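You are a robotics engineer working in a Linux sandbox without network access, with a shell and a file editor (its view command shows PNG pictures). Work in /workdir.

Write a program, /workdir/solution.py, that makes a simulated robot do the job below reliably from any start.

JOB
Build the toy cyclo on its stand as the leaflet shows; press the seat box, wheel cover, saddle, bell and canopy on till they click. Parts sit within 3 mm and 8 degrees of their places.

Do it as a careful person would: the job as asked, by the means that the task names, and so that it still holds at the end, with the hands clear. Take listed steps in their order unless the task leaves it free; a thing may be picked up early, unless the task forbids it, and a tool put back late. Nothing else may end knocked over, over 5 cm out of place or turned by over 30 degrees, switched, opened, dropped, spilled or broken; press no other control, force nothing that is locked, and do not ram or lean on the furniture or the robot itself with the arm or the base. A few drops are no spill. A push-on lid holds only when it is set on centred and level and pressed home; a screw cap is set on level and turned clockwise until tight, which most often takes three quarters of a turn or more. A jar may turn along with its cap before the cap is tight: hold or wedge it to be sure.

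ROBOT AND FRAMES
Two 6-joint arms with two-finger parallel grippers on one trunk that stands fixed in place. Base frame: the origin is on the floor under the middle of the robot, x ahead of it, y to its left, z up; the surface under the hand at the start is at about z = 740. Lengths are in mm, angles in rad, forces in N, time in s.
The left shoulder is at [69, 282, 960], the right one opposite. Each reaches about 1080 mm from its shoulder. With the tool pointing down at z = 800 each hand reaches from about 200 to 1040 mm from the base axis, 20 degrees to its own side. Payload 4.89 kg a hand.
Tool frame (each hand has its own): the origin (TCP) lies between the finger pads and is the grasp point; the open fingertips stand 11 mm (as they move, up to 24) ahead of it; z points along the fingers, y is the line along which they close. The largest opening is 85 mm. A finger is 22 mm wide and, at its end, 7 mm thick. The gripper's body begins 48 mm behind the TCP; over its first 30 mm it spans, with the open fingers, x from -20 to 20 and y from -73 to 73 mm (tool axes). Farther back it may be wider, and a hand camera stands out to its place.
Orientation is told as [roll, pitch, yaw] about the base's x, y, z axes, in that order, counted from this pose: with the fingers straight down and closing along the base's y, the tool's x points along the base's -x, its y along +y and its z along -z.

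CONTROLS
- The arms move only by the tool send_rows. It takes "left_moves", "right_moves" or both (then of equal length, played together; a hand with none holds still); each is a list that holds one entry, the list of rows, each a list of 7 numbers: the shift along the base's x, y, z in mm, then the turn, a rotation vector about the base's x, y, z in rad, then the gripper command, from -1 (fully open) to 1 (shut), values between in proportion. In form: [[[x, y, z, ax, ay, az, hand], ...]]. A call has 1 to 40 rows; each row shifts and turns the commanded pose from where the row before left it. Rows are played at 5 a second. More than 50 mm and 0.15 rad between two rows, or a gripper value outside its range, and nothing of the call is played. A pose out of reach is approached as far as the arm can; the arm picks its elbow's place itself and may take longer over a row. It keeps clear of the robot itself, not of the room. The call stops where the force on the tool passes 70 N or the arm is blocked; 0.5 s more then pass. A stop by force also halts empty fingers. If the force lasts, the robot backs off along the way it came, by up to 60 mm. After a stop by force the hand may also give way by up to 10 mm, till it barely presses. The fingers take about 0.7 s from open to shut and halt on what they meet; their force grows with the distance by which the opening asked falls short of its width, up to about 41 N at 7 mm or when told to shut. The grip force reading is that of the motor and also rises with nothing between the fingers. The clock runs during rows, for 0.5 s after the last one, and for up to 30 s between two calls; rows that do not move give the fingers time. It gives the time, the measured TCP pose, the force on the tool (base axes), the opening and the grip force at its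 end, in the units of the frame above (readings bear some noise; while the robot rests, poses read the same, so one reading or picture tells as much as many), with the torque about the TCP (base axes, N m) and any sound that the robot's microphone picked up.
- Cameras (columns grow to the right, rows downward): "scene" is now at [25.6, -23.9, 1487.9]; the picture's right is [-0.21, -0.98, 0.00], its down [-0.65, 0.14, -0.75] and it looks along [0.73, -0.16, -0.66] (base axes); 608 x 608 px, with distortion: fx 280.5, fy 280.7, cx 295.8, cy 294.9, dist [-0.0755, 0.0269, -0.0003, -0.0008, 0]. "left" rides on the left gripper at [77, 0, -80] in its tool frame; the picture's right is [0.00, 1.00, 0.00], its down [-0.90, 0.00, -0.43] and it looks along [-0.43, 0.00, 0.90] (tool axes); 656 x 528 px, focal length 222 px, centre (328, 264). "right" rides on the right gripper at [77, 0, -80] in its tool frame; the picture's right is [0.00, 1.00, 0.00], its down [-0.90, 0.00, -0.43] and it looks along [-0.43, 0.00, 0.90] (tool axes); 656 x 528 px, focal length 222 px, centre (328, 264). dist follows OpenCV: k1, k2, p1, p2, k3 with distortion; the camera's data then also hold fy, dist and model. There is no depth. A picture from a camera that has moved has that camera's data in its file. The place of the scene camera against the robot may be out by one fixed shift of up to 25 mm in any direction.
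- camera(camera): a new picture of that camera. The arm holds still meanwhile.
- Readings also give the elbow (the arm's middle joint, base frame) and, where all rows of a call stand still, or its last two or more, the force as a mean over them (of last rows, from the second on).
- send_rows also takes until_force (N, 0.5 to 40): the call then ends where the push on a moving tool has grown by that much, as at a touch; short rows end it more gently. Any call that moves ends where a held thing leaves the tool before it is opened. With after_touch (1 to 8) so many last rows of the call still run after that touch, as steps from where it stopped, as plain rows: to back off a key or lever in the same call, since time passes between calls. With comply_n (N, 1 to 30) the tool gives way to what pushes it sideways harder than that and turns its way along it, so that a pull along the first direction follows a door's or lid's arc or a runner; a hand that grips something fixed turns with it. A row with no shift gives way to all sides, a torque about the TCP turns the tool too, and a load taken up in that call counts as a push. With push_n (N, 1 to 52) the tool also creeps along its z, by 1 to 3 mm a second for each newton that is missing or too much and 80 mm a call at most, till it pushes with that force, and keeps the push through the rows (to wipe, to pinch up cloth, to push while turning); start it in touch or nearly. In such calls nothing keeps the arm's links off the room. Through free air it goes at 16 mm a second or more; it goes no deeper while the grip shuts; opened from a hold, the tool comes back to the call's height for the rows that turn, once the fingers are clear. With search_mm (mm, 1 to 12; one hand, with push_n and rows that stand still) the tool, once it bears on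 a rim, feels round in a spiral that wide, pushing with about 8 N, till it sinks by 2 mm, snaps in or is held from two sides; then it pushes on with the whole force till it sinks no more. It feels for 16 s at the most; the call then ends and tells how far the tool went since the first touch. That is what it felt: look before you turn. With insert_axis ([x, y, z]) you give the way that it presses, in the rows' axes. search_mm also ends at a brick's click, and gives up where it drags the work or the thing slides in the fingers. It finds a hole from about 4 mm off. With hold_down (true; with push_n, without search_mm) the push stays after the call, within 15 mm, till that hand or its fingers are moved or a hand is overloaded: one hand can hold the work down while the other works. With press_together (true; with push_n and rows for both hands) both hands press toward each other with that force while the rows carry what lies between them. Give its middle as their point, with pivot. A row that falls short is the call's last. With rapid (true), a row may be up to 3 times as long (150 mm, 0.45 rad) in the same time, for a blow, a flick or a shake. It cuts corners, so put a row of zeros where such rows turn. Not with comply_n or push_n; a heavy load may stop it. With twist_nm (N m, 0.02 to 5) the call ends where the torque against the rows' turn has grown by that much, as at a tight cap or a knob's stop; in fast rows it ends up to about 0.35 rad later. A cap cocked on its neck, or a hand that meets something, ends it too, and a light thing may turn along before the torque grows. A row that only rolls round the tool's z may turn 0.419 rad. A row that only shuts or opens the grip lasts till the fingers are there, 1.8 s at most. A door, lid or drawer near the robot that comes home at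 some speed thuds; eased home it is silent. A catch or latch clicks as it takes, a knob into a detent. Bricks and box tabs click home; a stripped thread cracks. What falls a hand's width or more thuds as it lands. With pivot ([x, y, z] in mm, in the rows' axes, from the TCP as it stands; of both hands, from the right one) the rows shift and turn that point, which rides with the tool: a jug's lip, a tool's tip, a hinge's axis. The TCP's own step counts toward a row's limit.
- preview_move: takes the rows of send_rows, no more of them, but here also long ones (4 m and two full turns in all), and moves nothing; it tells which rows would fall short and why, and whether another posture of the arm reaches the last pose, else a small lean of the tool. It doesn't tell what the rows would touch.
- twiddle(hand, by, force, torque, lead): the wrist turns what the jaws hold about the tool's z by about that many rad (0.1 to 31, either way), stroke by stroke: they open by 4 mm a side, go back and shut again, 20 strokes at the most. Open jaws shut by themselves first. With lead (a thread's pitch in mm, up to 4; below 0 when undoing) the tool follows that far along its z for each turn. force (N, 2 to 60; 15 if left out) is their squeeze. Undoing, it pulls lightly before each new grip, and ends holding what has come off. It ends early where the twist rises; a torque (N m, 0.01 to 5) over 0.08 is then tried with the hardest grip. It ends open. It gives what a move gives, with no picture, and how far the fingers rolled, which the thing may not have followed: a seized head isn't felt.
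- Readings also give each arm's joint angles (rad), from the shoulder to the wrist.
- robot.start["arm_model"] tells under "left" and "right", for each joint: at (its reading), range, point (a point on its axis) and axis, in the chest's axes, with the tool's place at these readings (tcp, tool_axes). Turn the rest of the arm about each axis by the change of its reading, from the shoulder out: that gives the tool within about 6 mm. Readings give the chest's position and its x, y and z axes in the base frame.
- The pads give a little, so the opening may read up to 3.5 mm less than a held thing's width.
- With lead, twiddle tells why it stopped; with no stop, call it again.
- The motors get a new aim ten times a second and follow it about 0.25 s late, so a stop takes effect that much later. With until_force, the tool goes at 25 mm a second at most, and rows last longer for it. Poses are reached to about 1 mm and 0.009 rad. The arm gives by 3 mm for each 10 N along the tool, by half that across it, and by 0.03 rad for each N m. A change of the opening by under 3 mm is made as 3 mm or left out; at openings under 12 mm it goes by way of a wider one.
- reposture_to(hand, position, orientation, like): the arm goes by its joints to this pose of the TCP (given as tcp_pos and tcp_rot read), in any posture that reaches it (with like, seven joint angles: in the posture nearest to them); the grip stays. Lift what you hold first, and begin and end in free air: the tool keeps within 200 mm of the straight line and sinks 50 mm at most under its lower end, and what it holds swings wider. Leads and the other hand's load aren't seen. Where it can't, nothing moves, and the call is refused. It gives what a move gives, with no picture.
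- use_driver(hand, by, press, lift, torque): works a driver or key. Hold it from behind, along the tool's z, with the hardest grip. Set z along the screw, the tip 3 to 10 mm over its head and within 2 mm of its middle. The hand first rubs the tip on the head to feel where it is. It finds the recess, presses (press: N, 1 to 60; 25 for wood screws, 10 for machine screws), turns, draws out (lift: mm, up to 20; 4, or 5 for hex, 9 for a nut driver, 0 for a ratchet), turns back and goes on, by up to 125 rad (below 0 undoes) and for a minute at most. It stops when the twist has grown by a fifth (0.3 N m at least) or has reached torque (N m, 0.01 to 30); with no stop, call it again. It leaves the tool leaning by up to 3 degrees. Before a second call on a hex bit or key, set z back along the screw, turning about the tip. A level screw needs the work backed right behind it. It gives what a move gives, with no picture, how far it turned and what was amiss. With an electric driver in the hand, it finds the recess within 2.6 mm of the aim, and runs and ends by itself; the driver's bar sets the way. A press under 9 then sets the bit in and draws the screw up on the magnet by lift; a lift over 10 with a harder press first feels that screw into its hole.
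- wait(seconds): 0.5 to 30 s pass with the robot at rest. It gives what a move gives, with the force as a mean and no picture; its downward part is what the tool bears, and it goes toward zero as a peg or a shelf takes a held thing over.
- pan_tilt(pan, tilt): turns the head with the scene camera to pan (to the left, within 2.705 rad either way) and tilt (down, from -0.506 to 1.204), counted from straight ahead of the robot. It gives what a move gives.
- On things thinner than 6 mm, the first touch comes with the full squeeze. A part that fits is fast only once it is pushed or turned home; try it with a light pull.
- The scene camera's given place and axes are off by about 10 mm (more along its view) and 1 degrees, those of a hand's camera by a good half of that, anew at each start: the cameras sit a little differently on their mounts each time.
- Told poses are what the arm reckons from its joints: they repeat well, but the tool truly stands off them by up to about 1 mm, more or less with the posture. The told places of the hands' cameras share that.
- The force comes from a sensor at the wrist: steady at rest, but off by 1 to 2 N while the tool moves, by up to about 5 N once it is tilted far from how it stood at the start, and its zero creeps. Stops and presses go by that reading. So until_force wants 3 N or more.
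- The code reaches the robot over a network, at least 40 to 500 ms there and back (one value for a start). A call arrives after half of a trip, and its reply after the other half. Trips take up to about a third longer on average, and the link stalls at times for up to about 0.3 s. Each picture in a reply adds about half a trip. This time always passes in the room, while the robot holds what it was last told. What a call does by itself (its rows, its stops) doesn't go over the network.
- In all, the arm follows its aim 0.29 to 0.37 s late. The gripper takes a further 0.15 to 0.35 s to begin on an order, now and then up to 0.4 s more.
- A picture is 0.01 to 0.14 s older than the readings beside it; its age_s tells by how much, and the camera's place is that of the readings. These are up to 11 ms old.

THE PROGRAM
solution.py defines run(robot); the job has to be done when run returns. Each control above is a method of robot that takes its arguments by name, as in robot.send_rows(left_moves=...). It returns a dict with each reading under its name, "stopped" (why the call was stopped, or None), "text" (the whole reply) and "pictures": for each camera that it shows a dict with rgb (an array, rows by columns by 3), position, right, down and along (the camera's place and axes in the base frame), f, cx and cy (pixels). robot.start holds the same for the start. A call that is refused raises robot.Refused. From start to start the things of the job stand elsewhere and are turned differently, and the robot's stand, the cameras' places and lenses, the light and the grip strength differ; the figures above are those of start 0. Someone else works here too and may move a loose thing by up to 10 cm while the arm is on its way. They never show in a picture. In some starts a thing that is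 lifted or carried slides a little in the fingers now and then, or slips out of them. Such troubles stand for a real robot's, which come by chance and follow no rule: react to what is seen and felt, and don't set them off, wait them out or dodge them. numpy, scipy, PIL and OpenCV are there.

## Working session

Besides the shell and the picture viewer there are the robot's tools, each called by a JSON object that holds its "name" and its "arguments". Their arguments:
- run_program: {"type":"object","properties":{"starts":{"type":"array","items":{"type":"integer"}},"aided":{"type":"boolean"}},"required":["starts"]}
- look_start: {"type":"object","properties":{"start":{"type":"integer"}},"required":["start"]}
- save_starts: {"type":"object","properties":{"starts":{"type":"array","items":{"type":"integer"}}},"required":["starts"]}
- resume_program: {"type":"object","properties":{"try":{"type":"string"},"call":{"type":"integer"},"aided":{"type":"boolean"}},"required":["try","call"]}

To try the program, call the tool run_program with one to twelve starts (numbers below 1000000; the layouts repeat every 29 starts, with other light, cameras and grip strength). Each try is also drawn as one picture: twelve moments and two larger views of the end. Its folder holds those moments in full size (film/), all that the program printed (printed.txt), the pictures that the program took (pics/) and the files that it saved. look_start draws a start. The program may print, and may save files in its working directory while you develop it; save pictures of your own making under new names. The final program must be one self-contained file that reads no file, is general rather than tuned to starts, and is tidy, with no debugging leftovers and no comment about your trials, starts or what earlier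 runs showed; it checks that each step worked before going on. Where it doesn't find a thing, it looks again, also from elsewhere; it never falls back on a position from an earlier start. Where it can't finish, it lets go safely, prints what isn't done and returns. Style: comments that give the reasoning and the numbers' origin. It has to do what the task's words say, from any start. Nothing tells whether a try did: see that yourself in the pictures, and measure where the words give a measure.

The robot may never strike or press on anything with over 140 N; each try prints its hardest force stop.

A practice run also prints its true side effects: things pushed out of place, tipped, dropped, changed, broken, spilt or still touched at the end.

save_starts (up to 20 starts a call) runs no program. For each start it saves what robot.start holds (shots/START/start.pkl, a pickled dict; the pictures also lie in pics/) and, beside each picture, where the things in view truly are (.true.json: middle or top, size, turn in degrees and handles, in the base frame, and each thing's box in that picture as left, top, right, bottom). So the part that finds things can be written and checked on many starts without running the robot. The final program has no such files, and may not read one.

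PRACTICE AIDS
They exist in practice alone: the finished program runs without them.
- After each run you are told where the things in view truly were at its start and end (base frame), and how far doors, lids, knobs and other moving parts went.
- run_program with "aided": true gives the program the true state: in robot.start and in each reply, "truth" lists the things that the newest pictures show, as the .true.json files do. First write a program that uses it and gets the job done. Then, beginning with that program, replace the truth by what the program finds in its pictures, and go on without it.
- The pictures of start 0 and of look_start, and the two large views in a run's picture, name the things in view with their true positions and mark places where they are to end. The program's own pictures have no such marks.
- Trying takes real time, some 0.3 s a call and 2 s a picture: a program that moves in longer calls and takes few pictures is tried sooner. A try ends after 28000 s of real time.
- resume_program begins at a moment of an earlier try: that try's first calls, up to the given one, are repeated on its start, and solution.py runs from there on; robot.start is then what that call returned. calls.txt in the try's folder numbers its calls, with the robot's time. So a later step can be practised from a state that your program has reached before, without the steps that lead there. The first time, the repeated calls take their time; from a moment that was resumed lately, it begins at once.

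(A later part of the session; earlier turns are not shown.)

```bash
cd /workdir && sed -n 1,330p solution.py
```

```text
"""Builds the toy cyclo on its stand.

Every part has a model made of convex solids. The hand cameras survey the table; things are
found by their paints and then fitted by their edges, which also calibrates the cameras.
The parts go on in the leaflet's order. For each, a grasp is planned that serves both where
it lies and where it goes, if need be by way of standing it up first. Over its pegs the part
is measured in the fingers, together with the cyclo, and then lowered by touch. Push fits are
pressed with rising force till their click is heard. After a slip, or where a part has been
moved, it is sought anew.
"""

import functools
import itertools
import re
from typing import NamedTuple

import cv2
import numpy as np
from scipy.spatial import ConvexHull, cKDTree
from scipy.spatial.transform import Rotation

# ----------------------------------------------------------------------------
# Poses: 4 x 4 matrices, mm and rad
# ----------------------------------------------------------------------------

X, Y, Z = np.eye(3)
TOOL_DOWN = np.diag([-1.0, 1.0, -1.0])  # the tool's axes at roll = pitch = yaw = 0
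DEG = np.pi / 180


def rot(vector):
    return cv2.Rodrigues(np.asarray(vector, float))[0]


def rotvec(matrix):
    return Rotation.from_matrix(matrix[:3, :3]).as_rotvec()


def swing_onto(a, b):
    """The shortest turn that lays direction a onto b."""
    return Rotation.align_vectors([b], [a])[0].as_matrix()


def pose(position=(0, 0, 0), axes=np.eye(3)):
    T = np.eye(4)
    T[:3, :3], T[:3, 3] = axes, position
    return T


def inv(T):
    return pose(-T[:3, :3].T @ T[:3, 3], T[:3, :3].T)


def apply(T, points):
    return np.asarray(points, float) @ T[:3, :3].T + T[:3, 3]


def shifted(T, by):
    return pose(T[:3, 3] + by, T[:3, :3])


def turned(T, vector, about):
    R = rot(vector)
    return pose(about + R @ (T[:3, 3] - about), R @ T[:3, :3])


def between(A, B, share):
    turn = rotvec(B[:3, :3] @ A[:3, :3].T)
    return pose(A[:3, 3] + share * (B[:3, 3] - A[:3, 3]), rot(share * turn) @ A[:3, :3])


def gap(A, B):
    """Distance and angle between two poses."""
    return norm(A[:3, 3] - B[:3, 3]), norm(rotvec(A[:3, :3] @ B[:3, :3].T))


def norm(v):
    return np.linalg.norm(v, axis=-1)


def unit(v):
    return v / np.maximum(norm(v), 1e-9)[..., None]


def dot(a, b):
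    return (a * b).sum(-1)


# ----------------------------------------------------------------------------
# Shapes: unions of convex solids
# ----------------------------------------------------------------------------

class Solid:
    """The convex body between two polygons with equally many corners."""

    def __init__(self, ring_a, ring_b, paint, bevel=0.5):
        a, b = np.array(ring_a, float), np.array(ring_b, float)
        n = len(a)
        self.corners = np.vstack([a, b])
        self.middle = self.corners.mean(0)
        self.low, self.high = self.corners.min(0), self.corners.max(0)
        self.paint, self.bevel = paint, bevel
        i = np.arange(n)
        j = (i + 1) % n
        caps = [np.cross(r - r.mean(0), r[j] - r.mean(0)).sum(0) for r in (a, b)]
        normals = unit(np.vstack([np.cross(b[j] - a[i], b[i] - a[j]), caps]))
        on_face = np.vstack([a, a[:1], b[:1]])
        self.normals = normals * np.sign(dot(normals, on_face - self.middle))[:, None]
        self.offsets = dot(self.normals, on_face)
        self.faces = [[k, m, n + m, n + k] for k, m in zip(i, j)] + [list(i), list(n + i)]
        # Each edge: its two corners and its two faces.
        self.edges = np.vstack([np.c_[i, j, i, 0 * i + n], np.c_[n + i, n + j, i, 0 * i + n + 1],
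                                np.c_[j, n + j, i, j]])

    def depth(self, points):
        """About the distance of points from the solid; below 0 inside."""
        return (self.normals @ points.T - self.offsets[:, None]).max(0)


def prism(outline, axis, start, end, paint, bevel=0.5):
    """An outline, given in the two other axes, drawn out along axis 0, 1 or 2."""
    outline = np.array(outline, float)
    return Solid(np.insert(outline, axis, start, 1), np.insert(outline, axis, end, 1), paint, bevel)


def box(x0, x1, y0, y1, z0, z1, paint, bevel=0.5):
    return prism([(x0, y0), (x1, y0), (x1, y1), (x0, y1)], 2, z0, z1, paint, bevel)


def circle(u, v, radius, sides):
    angle = (np.arange(sides) + 0.5) * 2 * np.pi / sides
    return np.c_[u + radius * np.cos(angle), v + radius * np.sin(angle)]


def rod(axis, u, v, radius, start, end, paint, bevel=0.4, sides=16):
    return prism(circle(u, v, radius, sides), axis, start, end, paint, bevel)


class Shape:
    """Solids with sample points along their edges and over their skin."""

    def __init__(self, solids, step=1.5):
        self.solids = solids
        self.corners = np.vstack([s.corners for s in solids])
        self.low, self.high = self.corners.min(0), self.corners.max(0)
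        self.middle = (self.low + self.high) / 2
        self.radius = norm(self.corners - self.middle).max()
        self.weight_at = np.average([s.middle for s in solids], 0, [ConvexHull(s.corners).volume for s in solids])
        self.lows = np.array([s.low for s in solids])
        self.highs = np.array([s.high for s in solids])
        self._sample_edges(step)
        self._sample_skin(2 * step)
        self.points = np.vstack([self.skin, self.edge_point[::2]])

    def depth(self, points):
        return np.min([s.depth(points) for s in self.solids], axis=0)

    def _sample_edges(self, step):
        rows, first = [], 0
        for s in self.solids:
            length = norm(s.corners[s.edges[:, 0]] - s.corners[s.edges[:, 1]])
            for (a, b, f, g), size in zip(s.edges, length):
                count = max(1, round(size / step))
                rows += [(first + a, first + b, (k + 0.5) / count, size / count, s.bevel,
                          *s.normals[f], *s.normals[g]) for k in range(count)]
            first += len(s.corners)
        rows = np.array(rows)
        a, b = self.corners[rows[:, 0].astype(int)], self.corners[rows[:, 1].astype(int)]
        points = a + rows[:, 2:3] * (b - a)
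        keep = self.depth(points) > -0.05
        rows = rows[keep]
        self.edge_point, self.edge_way = points[keep], unit(b - a)[keep]
        self.edge_length, self.edge_bevel = rows[:, 3], rows[:, 4]
        self.edge_face_a, self.edge_face_b = rows[:, 5:8], rows[:, 8:11]

    def _sample_skin(self, step):
        """Points spread evenly by area, without those buried in another solid."""
        rows = []
        for s in self.solids:
            face, tri = zip(*[(k, (f[0], f[m], f[m + 1]))
                              for k, f in enumerate(s.faces) for m in range(1, len(f) - 1)])
            a, b, c = s.corners[np.array(tri).T]
            area = np.cumsum(norm(np.cross(b - a, c - a)) / 2)
            count = max(6, round(area[-1] / step ** 2))
            k = np.arange(count) + 0.5
            pick = np.searchsorted(area, k / count * area[-1])
            u, v = k * 0.754878 % 1, k * 0.569840 % 1  # the R2 low-discrepancy sequence
            u, v = np.where(u + v > 1, 1 - u, u), np.where(u + v > 1, 1 - v, v)
            points = a[pick] + u[:, None] * (b - a)[pick] + v[:, None] * (c - a)[pick]
            rows.append(np.c_[points, s.normals[np.array(face)[pick]],
                              np.full(count, area[-1] / count), np.full(count, PAINT[s.paint])])
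        rows = np.vstack(rows)
        rows = rows[self.depth(rows[:, :3] + 0.05 * rows[:, 3:6]) > 0]
        self.skin, self.skin_normal = rows[:, :3], rows[:, 3:6]
        self.skin_area, self.skin_paint = rows[:, 6], rows[:, 7].astype(int)


def within(points, low, high):
    x, y, z = points.T
    return points[(x > low[0]) & (x < high[0]) & (y > low[1]) & (y < high[1]) & (z > low[2]) & (z < high[2])]


def clearance(solids, T, points, enough=30.0):
    """How far the points stay from the solids at pose T."""
    local, least = np.asfortranarray(apply(inv(T), points)), enough  # by columns, they are sifted much faster
    for s in solids:
        near = within(local, s.low - least, s.high + least)
        if len(near):
            least = min(least, s.depth(near).min())
    return least


def cast(eye, rays, bodies):
    """The first hit of unit rays on (shape, pose) bodies: distance, body, paint and normal."""
    count = len(rays)
    far, owner = np.full(count, np.inf), np.full(count, -1)
    paint, normal = np.full(count, PAINT["table"]), np.zeros((count, 3))
    for index, (shape, T) in enumerate(bodies):
        origin = apply(inv(T), eye)
        to_middle = shape.middle - origin
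        local = rays @ T[:3, :3]
        near = np.flatnonzero(to_middle @ to_middle - (local @ to_middle) ** 2 < shape.radius ** 2)
        if not len(near):
            continue
        local = np.where(np.abs(local[near]) < 1e-9, 1e-9, local[near])
        enter, leave = np.full((len(shape.solids), len(near)), 0.0), np.inf
        for axis in range(3):  # the solids' bounding boxes sort out most rays
            t0 = np.outer(shape.lows[:, axis] - origin[axis], 1 / local[:, axis])
            t1 = np.outer(shape.highs[:, axis] - origin[axis], 1 / local[:, axis])
            enter, leave = np.maximum(enter, np.minimum(t0, t1)), np.minimum(leave, np.maximum(t0, t1))
        for s, through in zip(shape.solids, enter <= leave):
            k = np.flatnonzero(through)
            if not len(k):
                continue
            slope = local[k] @ s.normals.T
            t = (s.offsets - s.normals @ origin) / np.where(np.abs(slope) < 1e-9, 1e-9, slope)
            entries = np.where(slope <= -1e-9, t, -np.inf)
            face, t_in = entries.argmax(1), entries.max(1)
            hit = (t_in > 0) & (t_in <= np.where(slope > -1e-9, t, np.inf).min(1)) & (t_in < far[near[k]])
            k = near[k[hit]]
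            far[k], owner[k], paint[k] = t_in[hit], index, PAINT[s.paint]
            normal[k] = s.normals[face[hit]] @ T[:3, :3].T
    return far, owner, paint, normal


# How each paint differs from the table top in a picture: in log brightness, log red/green
# and log green/blue (medians over the kit), and how far gloss spreads it toward plain grey.
PAINTS = {
    "table": (-0.08, 0.0, 0.0, 0.03), "green": (-0.73, -0.5, 0.09, 0.16), "blue": (-0.53, -0.38, -0.53, 0.13),
    "red": (-0.65, 0.7, -0.05, 0.24), "yellow": (-0.53, 0.15, 0.85, 0.18), "gold": (-0.69, 0.21, 0.74, 0.25),
    "orange": (-0.64, 0.45, 0.51, 0.14), "wood": (-0.41, 0.11, 0.2, 0.06), "brown": (-1.0, 0.17, -0.06, 0.11),
    "grey": (-0.5, -0.04, -0.12, 0.04), "black": (-1.3, -0.03, -0.12, 0.05), "cream": (-0.05, 0.0, 0.0, 0.03),
    "steel": (-0.45, -0.02, -0.08, 0.04), "paper": (0.15, -0.03, -0.12, 0.04), "hand": (-1.3, -0.03, -0.12, 0.05),
    "spokes": (-0.3, 0.0, 0.0, 0.03),
}
PAINT = {name: index for index, name in enumerate(PAINTS)}
TINTS, GLOSS = np.split(np.array(list(PAINTS.values())), [3], axis=1)


# ----------------------------------------------------------------------------
# The kit, as measured on the parts. Every part is drawn as it sits on the
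# cyclo: x toward the rear, z up, its underside (or its axle) at z = 0.
# ----------------------------------------------------------------------------

TABLE_Z = 740.0
PEG_HEIGHT = 10.0


def peg(x, y, z, radius=3.0):
    shaft, tip = circle(x, y, radius, 16), circle(x, y, radius - 1.2, 16)
    return [prism(shaft, 2, z, z + 7.9, "wood", 0),
            Solid(np.insert(shaft, 2, z + 7.9, 1), np.insert(tip, 2, z + 9.4, 1), "wood", 0)]


def square_peg(x, z):
    return [box(x - 3.8, x + 3.8, -3.8, 3.8, z, z + PEG_HEIGHT, "wood", 0.8)]


def grooved_bar(x0, x1, y0, y1, groove):
    return [box(x0, groove - 3.7, y0, y1, 0, 15.9, "green"),
            box(groove - 3.7, groove + 3.7, y0, y1, 0, 7.6, "green"),
            box(groove + 3.7, x1, y0, y1, 0, 15.9, "green")]


def wheel(y):
    return [rod(1, 0, 0, 39.9, y - 4.6, y + 4.6, "black", 1.5, 48),
            rod(1, 0, 0, 33.5, y - 4.65, y + 4.65, "spokes", 0, 32),
            rod(1, 0, 0, 6.5, y - 6, y + 6, "red")]


def arch(radius, start, corners):
    """The wheel cover's outline; its centre lies 5 mm below the cover's foot."""
    angle = np.linspace(start, np.pi - start, corners)
    return np.c_[radius * np.cos(angle), radius * np.sin(angle) - 5]


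def mirrored(half):
    return half + [(x, -y) for x, y in half[::-1]]


def bell_ring(radius, z):
    return np.insert(circle(0, 0, radius, 24), 2, z, 1)


def leaflet_panel(y0, y1, up0, up1, lift, paint):
    """A patch of the leaflet, which leans back by 30.4 degrees from its lower edge."""
    lean = pose(axes=rot(-30.4 * DEG * Y))
    corners = box(-3 if lift == 0 else 0, lift, y0, y1, up0, up1, paint).corners
    return Solid(apply(lean, corners[:4]), apply(lean, corners[4:]), paint, 0)


STAND = Shape(
    [box(-49.3, 294.4, -64.3, 64.3, 0, 12, "brown", 1.5), box(-6.6, 6.6, -21.8, 21.8, 12, 43.8, "wood", 0.8),
     box(165.3, 178.7, -8.7, 8.7, 12, 43.8, "wood", 0.8)] + peg(0, 0, 43.8, 4.7) + peg(172, 0, 43.8)
    + [rod(2, x, y, 3.5, 12, 12.8, "steel") for x in (-38, 283) for y in (-52, 52)], step=2.0)
RACK = Shape(
    [box(-20, 20, -115, 145, 0, 3.8, "wood")]
    + [box(x0, x1, y - half, y + half, z0, z1, "wood")
       for y, half in ((-85, 9), (-13, 4), (13, 4), (84, 5), (126, 5))
       for x0, x1, z0, z1 in ((-12, 12, 3.8, 42.6), (-12, -3.7, 42.6, 49.6), (3.7, 12, 42.6, 49.6))], step=2.0)
LEAFLET = Shape([leaflet_panel(-210, 210, 3, 303, 0, "paper"),
                 leaflet_panel(10, 193, 19, 88, 0.2, "brown")], step=5.0)

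SHAPES = {
    "stand": STAND, "rack": RACK, "leaflet": LEAFLET,
    "frame": Shape(
        grooved_bar(-75, 38, -26.9, 26.9, 0) + grooved_bar(38, 142, -10.9, 10.9, 105)
        + [box(142, 152, -19.9, 19.9, 0, 15.9, "green")]
        + grooved_bar(152, 228, 8.1, 19.9, 195) + grooved_bar(152, 228, -19.9, -8.1, 195)
        + square_peg(-57, 15.9) + square_peg(62, 15.9)
```

```bash
cd /workdir && sed -n 330,760p solution.py
```

```text
        + square_peg(-57, 15.9) + square_peg(62, 15.9)
        + [s for x, y in ((-20, 0), (24, 14), (24, -14), (93, 0), (117, 0), (175, -14), (215, 14))
           for s in peg(x, y, 15.9)]),
    "single wheel": Shape(wheel(0) + [rod(1, 0, 0, 2.9, -20, 20, "steel")]),
    "pedal crank": Shape(
        [rod(1, 0, 0, 13.9, 12, 18, "orange", 0.5, 32), rod(1, 0, 0, 13.9, -18, -12, "orange", 0.5, 32),
         rod(1, 0, 0, 2.9, -12, 12, "steel"),
         box(8.2, 19.8, 18, 33.8, -2.7, 2.7, "black", 1), box(-19.8, -8.2, -33.8, -18, -2.7, 2.7, "black", 1)]),
    "front wheel pair": Shape(
        wheel(50) + wheel(-50) + [rod(1, 0, 0, 2.9, -28.5, 28.5, "steel"),
                                  rod(1, 0, 0, 5.9, 28.5, 44, "wood"), rod(1, 0, 0, 5.9, -44, -28.5, "wood")]),
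    "wheel cover": Shape(
        [prism(arch(47.25, 0.106, 21), 1, 20.7, 23.4, "blue", 0),
         prism(arch(47.25, 0.106, 21), 1, -23.4, -20.7, "blue", 0),
         prism(arch(47.5, 0.59, 17), 1, -20.7, 20.7, "blue", 0),
         box(-30, 30, 7.5, 20.7, 0, 21.4, "blue"), box(-30, 30, -20.7, -7.5, 0, 21.4, "blue")]),
    "seat box": Shape([box(-33.8, 33.8, -26.8, 26.8, 0, 27.8, "wood")] + square_peg(-8, 27.8)
                      + peg(27, 14, 27.8) + peg(27, -14, 27.8)),
    "footrest": Shape([box(-15.9, 15.9, -26.8, 26.8, 0, 15.9, "grey"),
                       prism([(-15.65, 15.9), (-8.95, 15.9), (-19.1, 39.6), (-23.8, 37.8)], 1, -26.8, 26.8, "grey")]),
    "saddle": Shape([box(-18.9, 18.9, -9.9, 9.9, 0, 13.8, "wood"), rod(2, 0, 0, 5, 13.8, 56.3, "wood", 0),
                     prism(mirrored([(-23.8, 5.2), (8.7, 14.6), (15.4, 13.9), (19.4, 8.8)]),
                           2, 56.3, 67.5, "brown", 1.5)]),
    "seat pad": Shape([box(-24.8, 24.8, -24.8, 24.8, 0, 16.9, "red", 1.5)]),
    "handlebar": Shape([box(-9.9, 9.9, -9.9, 9.9, 0, 79.9, "yellow", 1), rod(1, 0, 72, 4, -24, 24, "steel"),
                        rod(1, 0, 72, 5, 24, 42, "black"), rod(1, 0, 72, 5, -42, -24, "black")] + peg(0, 0, 79.9)),
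    "bell": Shape([Solid(bell_ring(*a), bell_ring(*b), "gold", 0) for a, b in
                   itertools.pairwise([(9, 0), (9, 11.5), (8, 14.6), (4.5, 16.4)])], step=1.0),
    "backrest": Shape([box(-6.9, 6.9, -26.9, 26.9, 0, 79.8, "wood"),
                       box(-11.8, -6.9, -22.7, 22.7, 22.3, 65, "red", 1.5)]
                      + peg(0, 14, 79.8) + peg(0, -14, 79.8)),
    "canopy": Shape(
        [box(-41, 41, -27, 27, 16.3, 19, "cream"), box(-41, 41, 23.9, 26.9, 0, 16.3, "red"),
         box(-41, 41, -26.9, -23.9, 0, 16.3, "red"), box(-41, -38, -23.9, 23.9, 0, 16.3, "red"),
         box(27, 41, -23.9, 23.9, 0, 16.3, "cream")]
        + [box(x - 4, x + 4, -26, 26, 19, 19.1, "red", 0) for x in (-30, -12, 6, 24)]),
}

# Where the turning parts hang in their rack. Their axles come to rest turned by 15 degrees.
AXLE_AT_REST = rot(-15 * DEG * Y)
IN_RACK = {name: pose((0, y, 45.7), AXLE_AT_REST)
           for name, y in (("single wheel", 0), ("pedal crank", -85), ("front wheel pair", 105))}
SHAPES["loaded rack"] = Shape(RACK.solids + [Solid(*np.split(apply(T, s.corners), 2), s.paint, s.bevel)
                                             for name, T in IN_RACK.items() for s in SHAPES[name].solids], step=2.0)

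# The turns that leave a part as it looks: so many about z, and any about a round part's axis.
SAME_AFTER = {name: [pose(axes=rot(2 * np.pi * k / count * Z)) for k in range(count)] for name, count in
              (dict.fromkeys(SHAPES, 1) | dict.fromkeys(["wheel cover", "handlebar", *IN_RACK], 2)
               | {"seat pad": 4, "bell": 12}).items()}
ROUND = {"bell": Z, "single wheel": Y, "front wheel pair": Y}
ALIKE_ENDS = ("seat pad", "bell")  # only the peg's hole tells their underside from their top

# The leaflet's steps in order, with each part's place on the cyclo (origin: the frame's
# underside below the front axle). Within a step the leaflet leaves the order free.
PLACES = {
    "frame": (0, 0, 0),
    "front wheel pair": (0, 0, 10.5), "pedal crank": (105, 0, 10.5), "single wheel": (195, 0, 10.5),
    "seat box": (2, 0, 16), "wheel cover": (195, 0, 16),
    "footrest": (-57, 0, 16), "saddle": (105, 0, 16),
    "seat pad": (-6, 0, 44), "handlebar": (62, 0, 16),
    "bell": (62, 0, 96), "backrest": (29, 0, 44),
    "canopy": (-5, 0, 124),
}
SITS_ON = dict.fromkeys(PLACES, "frame") | {
    "frame": "stand", "seat pad": "seat box", "backrest": "seat box", "bell": "handlebar", "canopy": "backrest"}
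CYCLO_ON_STAND = np.array([40, 0, 44])
# The parts that click, each with the point of its top that lies over its pegs.
CLICKING = {"seat box": (9.5, 0, 27.8), "wheel cover": (0, 0, 42.5), "saddle": (0, 0, 67.5),
            "bell": (0, 0, 16.4), "canopy": (34, 0, 19)}


def likeness(name, poses, T):
    """The cosines of the angles between T and a part at these poses, after each of SAME_AFTER."""
    turns = np.array([T[:3, :3].T @ poses[..., :3, :3] @ same[:3, :3] for same in SAME_AFTER[name]])
    return turns @ ROUND[name] @ ROUND[name] if name in ROUND else (np.einsum("...ii", turns) - 1) / 2


def most_alike(name, T, U):
    """Of the poses in which a part looks as at T, the one that is turned most like U."""
    T = T @ SAME_AFTER[name][likeness(name, T, U).argmax()]
    if name in ROUND:
        return pose(T[:3, 3], swing_onto(U[:3, :3] @ ROUND[name], T[:3, :3] @ ROUND[name]) @ U[:3, :3])
    return T


def offset(name, T, U):
    """The distance between a part's middles at two poses, and the angle between them."""
    T, middle = most_alike(name, T, U), SHAPES[name].middle
    return norm(apply(T, middle) - apply(U, middle)), gap(T, U)[1]


# ----------------------------------------------------------------------------
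# Pictures and edge fitting
# ----------------------------------------------------------------------------

def tint(rgb):
    """Log brightness and two log colour ratios: light and colour cast only add to them."""
    r, g, b = np.moveaxis(np.log(np.asarray(rgb, np.float32) + 12), -1, 0)
    return np.stack([(r + g + b) / 3, r - g, g - b], -1)


GAMMA = 2.2  # of the pictures; edges blur in linear light
EDGE_WEIGHTS = np.array([0.45, 1.3, 1.0], np.float32)  # shadows change brightness, not colour
CREASE_STEP = (0.12, 0, 0)  # two faces of one paint differ by about a quarter in brightness
# What lies behind a border may be in the thing's shadow: its loss of log brightness, and the trust in that.
SHADES = ((0, 1), (0.35, 0.8), (0.7, 0.8))


class View:
    """One picture with its camera. mount: told camera axes -> true ones."""

    def __init__(self, picture, side=None):
        self.rgb = picture["rgb"]
        self.light = 255 * (self.rgb.astype(np.float32) / 255) ** GAMMA
        self.tints = tint(cv2.GaussianBlur(self.rgb.astype(np.float32), (0, 0), 0.7))
        axes = np.array([picture["right"], picture["down"], picture["along"]]).T
        self.told = pose(picture["position"], Rotation.from_matrix(axes).as_matrix())
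        self.f = np.array([picture["f"], picture.get("fy", picture["f"])])
        self.centre = np.array([picture["cx"], picture["cy"]]) - 0.5
        self.dist = np.array(picture.get("dist", np.zeros(5)), float)
        self.side, self.mount, self.hand = side, np.eye(4), []

    @property
    def camera(self):
        return self.told @ self.mount

    def pixels(self, local):
        """Pixels of points given in the camera's axes."""
        xy = local[..., :2] / np.maximum(local[..., 2:], 1e-3)
        if self.dist.any():
            k1, k2, p1, p2, k3 = self.dist
            x, y = xy[..., 0], xy[..., 1]
            r2 = np.minimum(x * x + y * y, 4.0)
            radial = 1 + r2 * (k1 + r2 * (k2 + r2 * k3))
            xy = np.stack([x * radial + 2 * p1 * x * y + p2 * (r2 + 2 * x * x),
                           y * radial + 2 * p2 * x * y + p1 * (r2 + 2 * y * y)], -1)
        return xy * self.f + self.centre

    def project(self, points):
        return self.pixels(apply(inv(self.camera), points))

    def rays(self, pixels):
        xy = (pixels - self.centre) / self.f
        if self.dist.any():
            xy = cv2.undistortPoints(xy.reshape(-1, 1, 2), np.eye(3), self.dist).reshape(xy.shape)
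        return unit(np.c_[xy, np.ones(len(xy))]) @ self.camera[:3, :3].T

    def inside(self, pixels, margin=3):
        size = np.array(self.rgb.shape[1::-1])
        return ((pixels > margin) & (pixels < size - 1 - margin)).all(-1)


def sample(image, pixels):
    pixels = pixels.astype(np.float32)
    return cv2.remap(image, pixels[..., 0], pixels[..., 1], cv2.INTER_LINEAR,
                     borderMode=cv2.BORDER_REPLICATE)


def outline(view, shape, T, others, spacing=2.5):
    """The visible borders that a shape would show at pose T.

    Gives per border point: its place on the shape, the way across it in the
    picture (toward the farther side), the step in tint that is due there, and
    whether it is a mere crease between like paints, which shows by its shading alone.
    """
    to_camera = inv(view.camera) @ T
    eye = inv(to_camera)[:3, 3]
    sight = shape.edge_point - eye
    front_a, front_b = dot(shape.edge_face_a, sight) < 0, dot(shape.edge_face_b, sight) < 0
    bend = dot(shape.edge_face_a, shape.edge_face_b)
    rim = front_a != front_b
    k = np.flatnonzero(rim | (front_a & front_b & (bend < 0.8)))
    points, way = shape.edge_point[k], shape.edge_way[k]
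    local = apply(to_camera, points)
    at = view.pixels(local)
    along = view.pixels(apply(to_camera, points + 0.1 * way)) - at
    # A rounded edge shows its rim a little inside of the sharp one.
    faces = shape.edge_face_a[k] + shape.edge_face_b[k]
    out = unit(np.cross(way, sight[k]))
    out *= np.sign(dot(out, faces))[:, None]
    points = points + (rim[k] * shape.edge_bevel[k])[:, None] * (out - faces / (1 + bend[k])[:, None])
    # Thin the samples out to one for every few pixels of border.
    share = np.minimum(norm(along) * 10 * shape.edge_length[k] / spacing, 1)
    keep = (local[:, 2] > 15) & view.inside(at) & (k * 0.618034 % 1 < share)
    points, at, along, distance = points[keep], at[keep], unit(along[keep]), norm(local[keep])
    across = np.c_[-along[:, 1], along[:, 0]]
    if not len(points):
        return points, across, points, np.zeros(0, bool)
    rays = view.rays(np.vstack([at + d * across for d in (-2.2, -0.9, 0, 0.9, 2.2)]))
    far, owner, paint, normal = cast(view.camera[:3, 3], rays, [(shape, T)] + others + view.hand)
    far, owner, paint, normal = far.reshape(5, -1), owner.reshape(5, -1), paint.reshape(5, -1), normal.reshape(5, -1, 3)
    due = (TINTS[paint[3]] - TINTS[paint[1]]) * EDGE_WEIGHTS
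    crease = norm(due) < 0.1
    way = np.where(far[3] >= far[1], 1, -1)[:, None]
    across, due = way * across, way * due
    due[crease] = CREASE_STEP
    keep = ((far[2] > distance - 2) & (paint[0] == paint[1]) & (paint[3] == paint[4])
            & ((owner[1] == 0) | (owner[3] == 0)) & (paint != PAINT["hand"]).all(0)
            & ~(crease & (dot(normal[1], normal[3]) > 0.6)))
    return points[keep], across[keep], due[keep], crease[keep]


def find_edges(view, at, across, due, crease, reach):
    """Searches across each border point for its step: pixel and clearness (0 to 1)."""
    t = np.arange(-reach - 1, reach + 1.01, 0.5)
    profile = sample(view.tints, at[:, None] + t[:, None] * across[:, None]) * EDGE_WEIGHTS
    step = profile[:, 4:] - profile[:, :-4]
    t = t[2:-2]
    response = 0
    for shade, trust in SHADES:
        shaded = due - np.outer(~crease, shade * EDGE_WEIGHTS[0] * X)
        along = dot(step, unit(shaded)[:, None])
        along[crease] = np.abs(along[crease])  # either face may be the brighter one
        along *= np.clip(along / (norm(step) + 1e-6), 0, 1)  # steps of another colour count less
        response = np.maximum(response, trust * along / (0.5 * np.maximum(norm(shaded), CREASE_STEP[0])[:, None]))
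    strength = np.minimum(response, 1.5)
    peak = np.zeros_like(response, bool)
    peak[:, 1:-1] = (response[:, 1:-1] >= response[:, :-2]) & (response[:, 1:-1] > response[:, 2:])
    score = np.where(peak, strength * np.exp(-0.5 * (t / reach) ** 2), 0)
    best = score.argmax(1)
    clear = np.where(score.max(1) > 0, np.clip(strength[np.arange(len(at)), best], 0, 1), 0)
    found = at + t[best][:, None] * across
    # The logarithm draws a blurred edge to its dark side, so the fine place is the
    # centroid of the step in the plain values, with brightness again counting less.
    u = np.arange(-2, 2.01, 0.5)
    for _ in range(2):
        values = sample(view.light, found[:, None] + u[:, None] * across[:, None])
        rise = values[:, -2:].mean(1) - values[:, :2].mean(1)
        grey = unit(values.mean(1))
        rise -= (0.85 * ~crease * dot(rise, grey))[:, None] * grey
        slope = np.maximum(dot(np.diff(values, axis=1), rise[:, None]), 0) ** 2
        found += (slope @ (u[1:] - 0.25) / (slope.sum(1) + 1e-6))[:, None] * across
    return found, clear


class Freedom:
    """A rigid motion that a fit may give to the named bodies, or to the cameras of some views.

    shift and turn are the spreads expected along and about the frame's axes.
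    """

    def __init__(self, moves, shift, turn, frame=None):
        self.moves, self.frame = moves, frame
        self.spread = np.r_[np.broadcast_to(shift, 3), np.broadcast_to(turn, 3)] + 1e-6
        self.amount = np.zeros(6)

    @property
    def motion(self):
        return pose(self.amount[:3], rot(self.amount[3:]))


class Support:
    """How well the pictures bear out a body's borders."""

    def __init__(self):
        self.borders = self.matched = self.evidence = 0.0

    def add(self, matched, crease):
        self.borders += (~crease).sum()
        self.matched += matched[~crease].sum()
        self.evidence += (matched - 0.4).sum()  # by chance, some 0.2 to 0.3 of the points match

    @property
    def share(self):
        return self.matched / max(self.borders, 1)


def fit(views, poses, freedoms, reaches=(6, 3, 2)):
    """Moves bodies and cameras till the bodies' borders lie on the pictures' edges.

    Gives the new poses and the support of each body that was free. reaches are the
    pixels searched on either side of a border in each round.
    """
    start, poses, mounts = poses, dict(poses), [view.mount for view in views]
    cameras_free = any(f.frame is None for f in freedoms)
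    names = [n for n in poses if cameras_free or any(n in f.moves for f in freedoms)]
    spread = np.concatenate([f.spread for f in freedoms])
    for reach in reaches:
        borders = []
        for view, name in itertools.product(views, names):
            others = [(SHAPES[n], T) for n, T in poses.items() if n != name]
            points, across, due, crease = outline(view, SHAPES[name], poses[name], others)
            if len(points) > 3:
                at = view.project(apply(poses[name], points))
                borders.append((view, name, points, across, crease, *find_edges(view, at, across, due, crease, reach)))
        for _ in range(4):
            amounts = np.concatenate([f.amount for f in freedoms])
            normal, pull = np.diag(spread ** -2), amounts / spread ** 2
            support = {name: Support() for name in names}
            for view, name, points, across, crease, found, clear in borders:
                world = apply(poses[name], points)
                local = apply(inv(view.camera), world)
                miss = dot(view.pixels(local) - found, across)
                slope = across * view.f / local[:, 2:]
                slope = np.c_[slope, -dot(slope, local[:, :2]) / local[:, 2]] @ view.camera[:3, :3].T
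                jacobian = np.zeros((len(miss), len(spread)))
                for k, f in enumerate(freedoms):
                    if name in f.moves or view in f.moves:
                        frame, sign = (view.camera, -1) if f.frame is None else (f.frame, 1)
                        lever = np.cross(world - frame[:3, 3], slope)
                        jacobian[:, 6 * k:6 * k + 6] = sign * np.c_[slope @ frame[:3, :3], lever @ frame[:3, :3]]
                # An edge is found to 0.4 px; those of one body in one picture share an error of 0.06 px and 0.05 mm.
                weight = clear ** 2 * np.where(crease, 0.3, 1) / (1 + (miss / (0.25 * reach)) ** 2)
                weight /= 0.4 ** 2 + (0.06 ** 2 + (0.05 * view.f[0] / local[:, 2]) ** 2) * len(miss)
                normal += jacobian.T @ (jacobian * weight[:, None])
                pull += jacobian.T @ (weight * miss)
                support[name].add(clear * np.exp(-0.5 * (miss / 0.8) ** 2), crease)
            for f, change in zip(freedoms, np.linalg.solve(normal, pull).reshape(-1, 6)):
                f.amount = f.amount - change
            for name in names:
                poses[name] = start[name]
                for f in freedoms:
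                    if name in f.moves:
                        poses[name] = f.frame @ f.motion @ inv(f.frame) @ poses[name]
            for view, mount in zip(views, mounts):
                view.mount = functools.reduce(np.matmul, [f.motion for f in freedoms if view in f.moves], mount)
    return poses, support


# ----------------------------------------------------------------------------
# Finding things on the table
# ----------------------------------------------------------------------------

WORK_AREA = np.array([(230, -800), (1200, 540)])  # all that the hands reach
TABLE_TOP = np.array([(-550, -360), (785, 420)])  # in the axes of the stand, which is screwed to it
SIGHTS = unit(np.array([d for d in itertools.product((-2, -1, 0, 1, 2), repeat=3) if max(map(abs, d)) == 2], float))
ON_TABLE, ANY_WAY = np.eye(6)[[0, 1, 5]], 0.6 * np.eye(6)  # the ways in which a thing can move: shift, turn
RANDOM = np.random.default_rng(0)


def in_area(points, area):
    return ((points[..., :2] > area[0]) & (points[..., :2] < area[1])).all(-1)


class Canvas:
    """A view at half size: how well each pixel matches each paint, and what is known to be there."""

    def __init__(self, view, known):
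        self.view, self.eye, self.drawn = view, view.camera[:3, 3], {}
        rows, self.columns = view.rgb.shape[0] // 2, view.rgb.shape[1] // 2
        pixels = 2.0 * np.mgrid[:self.columns, :rows].T.reshape(-1, 2)
        self.rays = view.rays(pixels)
        self.hand_far, _, self.hand_paint, _ = cast(self.eye, self.rays, view.hand)
        ground = self.eye + self.rays * ((TABLE_Z - self.eye[2]) / np.minimum(self.rays[:, 2:], -1e-3))
        self.usable = in_area(ground, WORK_AREA) & np.isinf(self.hand_far)
        if "stand" in known:  # the robot's dark base, beyond the table's edge, looks like tyres
            self.usable &= in_area(apply(inv(known["stand"]), ground), TABLE_TOP)
        bare = self.usable & np.isinf(self._draw(known)[0])
        tints = view.tints[:2 * rows:2, :2 * self.columns:2].reshape(-1, 3)
        table = self._table_tint(tints, pixels / view.centre - 1, bare if bare.sum() > 500 else np.isinf(self.hand_far))
        self.match = self._matches(tints - table)

    @staticmethod
    def _table_tint(tints, at, bare):
        """The table is the main bright thing in view; a quadratic follows its lighting."""
        u, v = at.T
        terms = np.c_[np.ones(len(u)), u, v, u * u, u * v, v * v]
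        t, b = tints[bare][::5], terms[bare][::5]
        level, bend = np.median(t[t[:, 0] >= np.median(t[:, 0])], 0), np.zeros((6, 3))
        for width in (2, 1.5, 1, 1):
            weight = np.exp(-0.5 * norm((t - level - b @ bend) / np.multiply(width, (0.08, 0.02, 0.03))) ** 2)[:, None]
            stiffness = np.diag([1e-6, 1, 1, 1, 1, 1]) * 0.002 * len(t)
            bend = np.linalg.solve(b.T @ (b * weight) + stiffness, b.T @ (weight * (t - level)))
        return level + terms @ bend

    @staticmethod
    def _matches(tints):
        """Per paint and pixel, 1 where no paint fits better, falling to 0."""
        likelihood = []
        for mean, (gloss,) in zip(TINTS, GLOSS):
            a, b = unit(mean[1:] - TINTS[PAINT["grey"], 1:] + 1e-3)
            # Spreads in brightness, in the colour's strength and in its hue.
            scale = np.array([(1, 0, 0), (0, a, b), (0, -b, a)]) / np.c_[[0.27, gloss, 0.012 + 0.3 * gloss]]
            miss = (tints - mean).astype(np.float32) @ scale.T.astype(np.float32)
            likelihood.append((1 + dot(miss, miss) / 5) ** -4 / np.float32(gloss))
        return (likelihood / np.maximum(np.max(likelihood, 0), 0.02)) ** 0.7

    def _draw(self, poses):
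        """Per pixel, the distance and the paint of the nearest of these bodies."""
        nearest, paint = self.hand_far, self.hand_paint
        for name, T in poses.items():
            if name not in self.drawn or self.drawn[name][0] is not T:
                far, _, painted, _ = cast(self.eye, self.rays, [(SHAPES[name], T)])
                self.drawn[name] = T, far.astype(np.float32), painted.astype(np.uint8)
            _, far, painted = self.drawn[name]
            nearest, paint = np.minimum(nearest, far), np.where(far < nearest, painted, paint)
        return nearest, paint

    def narrow_to(self, point, radius):
        """Keeps searches to the surroundings of a point."""
        self.usable &= norm(np.cross(self.rays, point - self.eye)) < radius

    def explain(self, poses):
        """Takes these bodies as known; gain is then what each paint would explain better."""
        self.far, paint = self._draw(poses)
        # A pixel that matches neither paint counts a little against the new one.
        self.gain = self.match - np.maximum(self.match[paint, np.arange(len(paint))], 0.3 * (1 - self.match))


@functools.cache
def skin_in_sight(shape):
    """Some skin points, their paints and normals, and their areas where they show toward each of SIGHTS."""
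    k = np.linspace(0, len(shape.skin) - 1, min(len(shape.skin), 320)).astype(int)
    points, areas = shape.skin[k], []
    for way in SIGHTS:
        eye = shape.middle + 3000 * way
        far = cast(eye, unit(points - eye), [(shape, np.eye(4))])[0]
        areas.append(far > norm(points - eye) - 0.5)
    areas = np.array(areas) * shape.skin_area.sum() / len(k)
    like_table = np.isin(shape.skin_paint[k], [PAINT[p] for p in ("cream", "spokes", "steel")])
    keep = (areas.max(0) > 0) & ~like_table
    return points[keep], shape.skin_paint[k][keep], shape.skin_normal[k][keep], areas[:, keep]


def on_table(name, T):
    """A thing turned as at T, touching the table, with its middle over the origin."""
    shape = SHAPES[name]
    return shifted(T, -np.r_[apply(T, shape.middle)[:2], apply(T, shape.corners)[:, 2].min() - TABLE_Z])


@functools.cache
def resting_poses(name):
    """The ways in which a thing can lie on the table, at the origin; the upright one first."""
    shape = SHAPES[name]
    hull, weight_at = ConvexHull(shape.corners), shape.weight_at
    height = -(hull.equations[:, :3] @ weight_at + hull.equations[:, 3])
    downs = [-Z]
    for k in np.argsort(height):
        down = hull.equations[k, :3]
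        foot = weight_at + height[k] * down
        stable = (hull.equations[:, :3] @ foot + hull.equations[:, 3]).max() < 0.01
```

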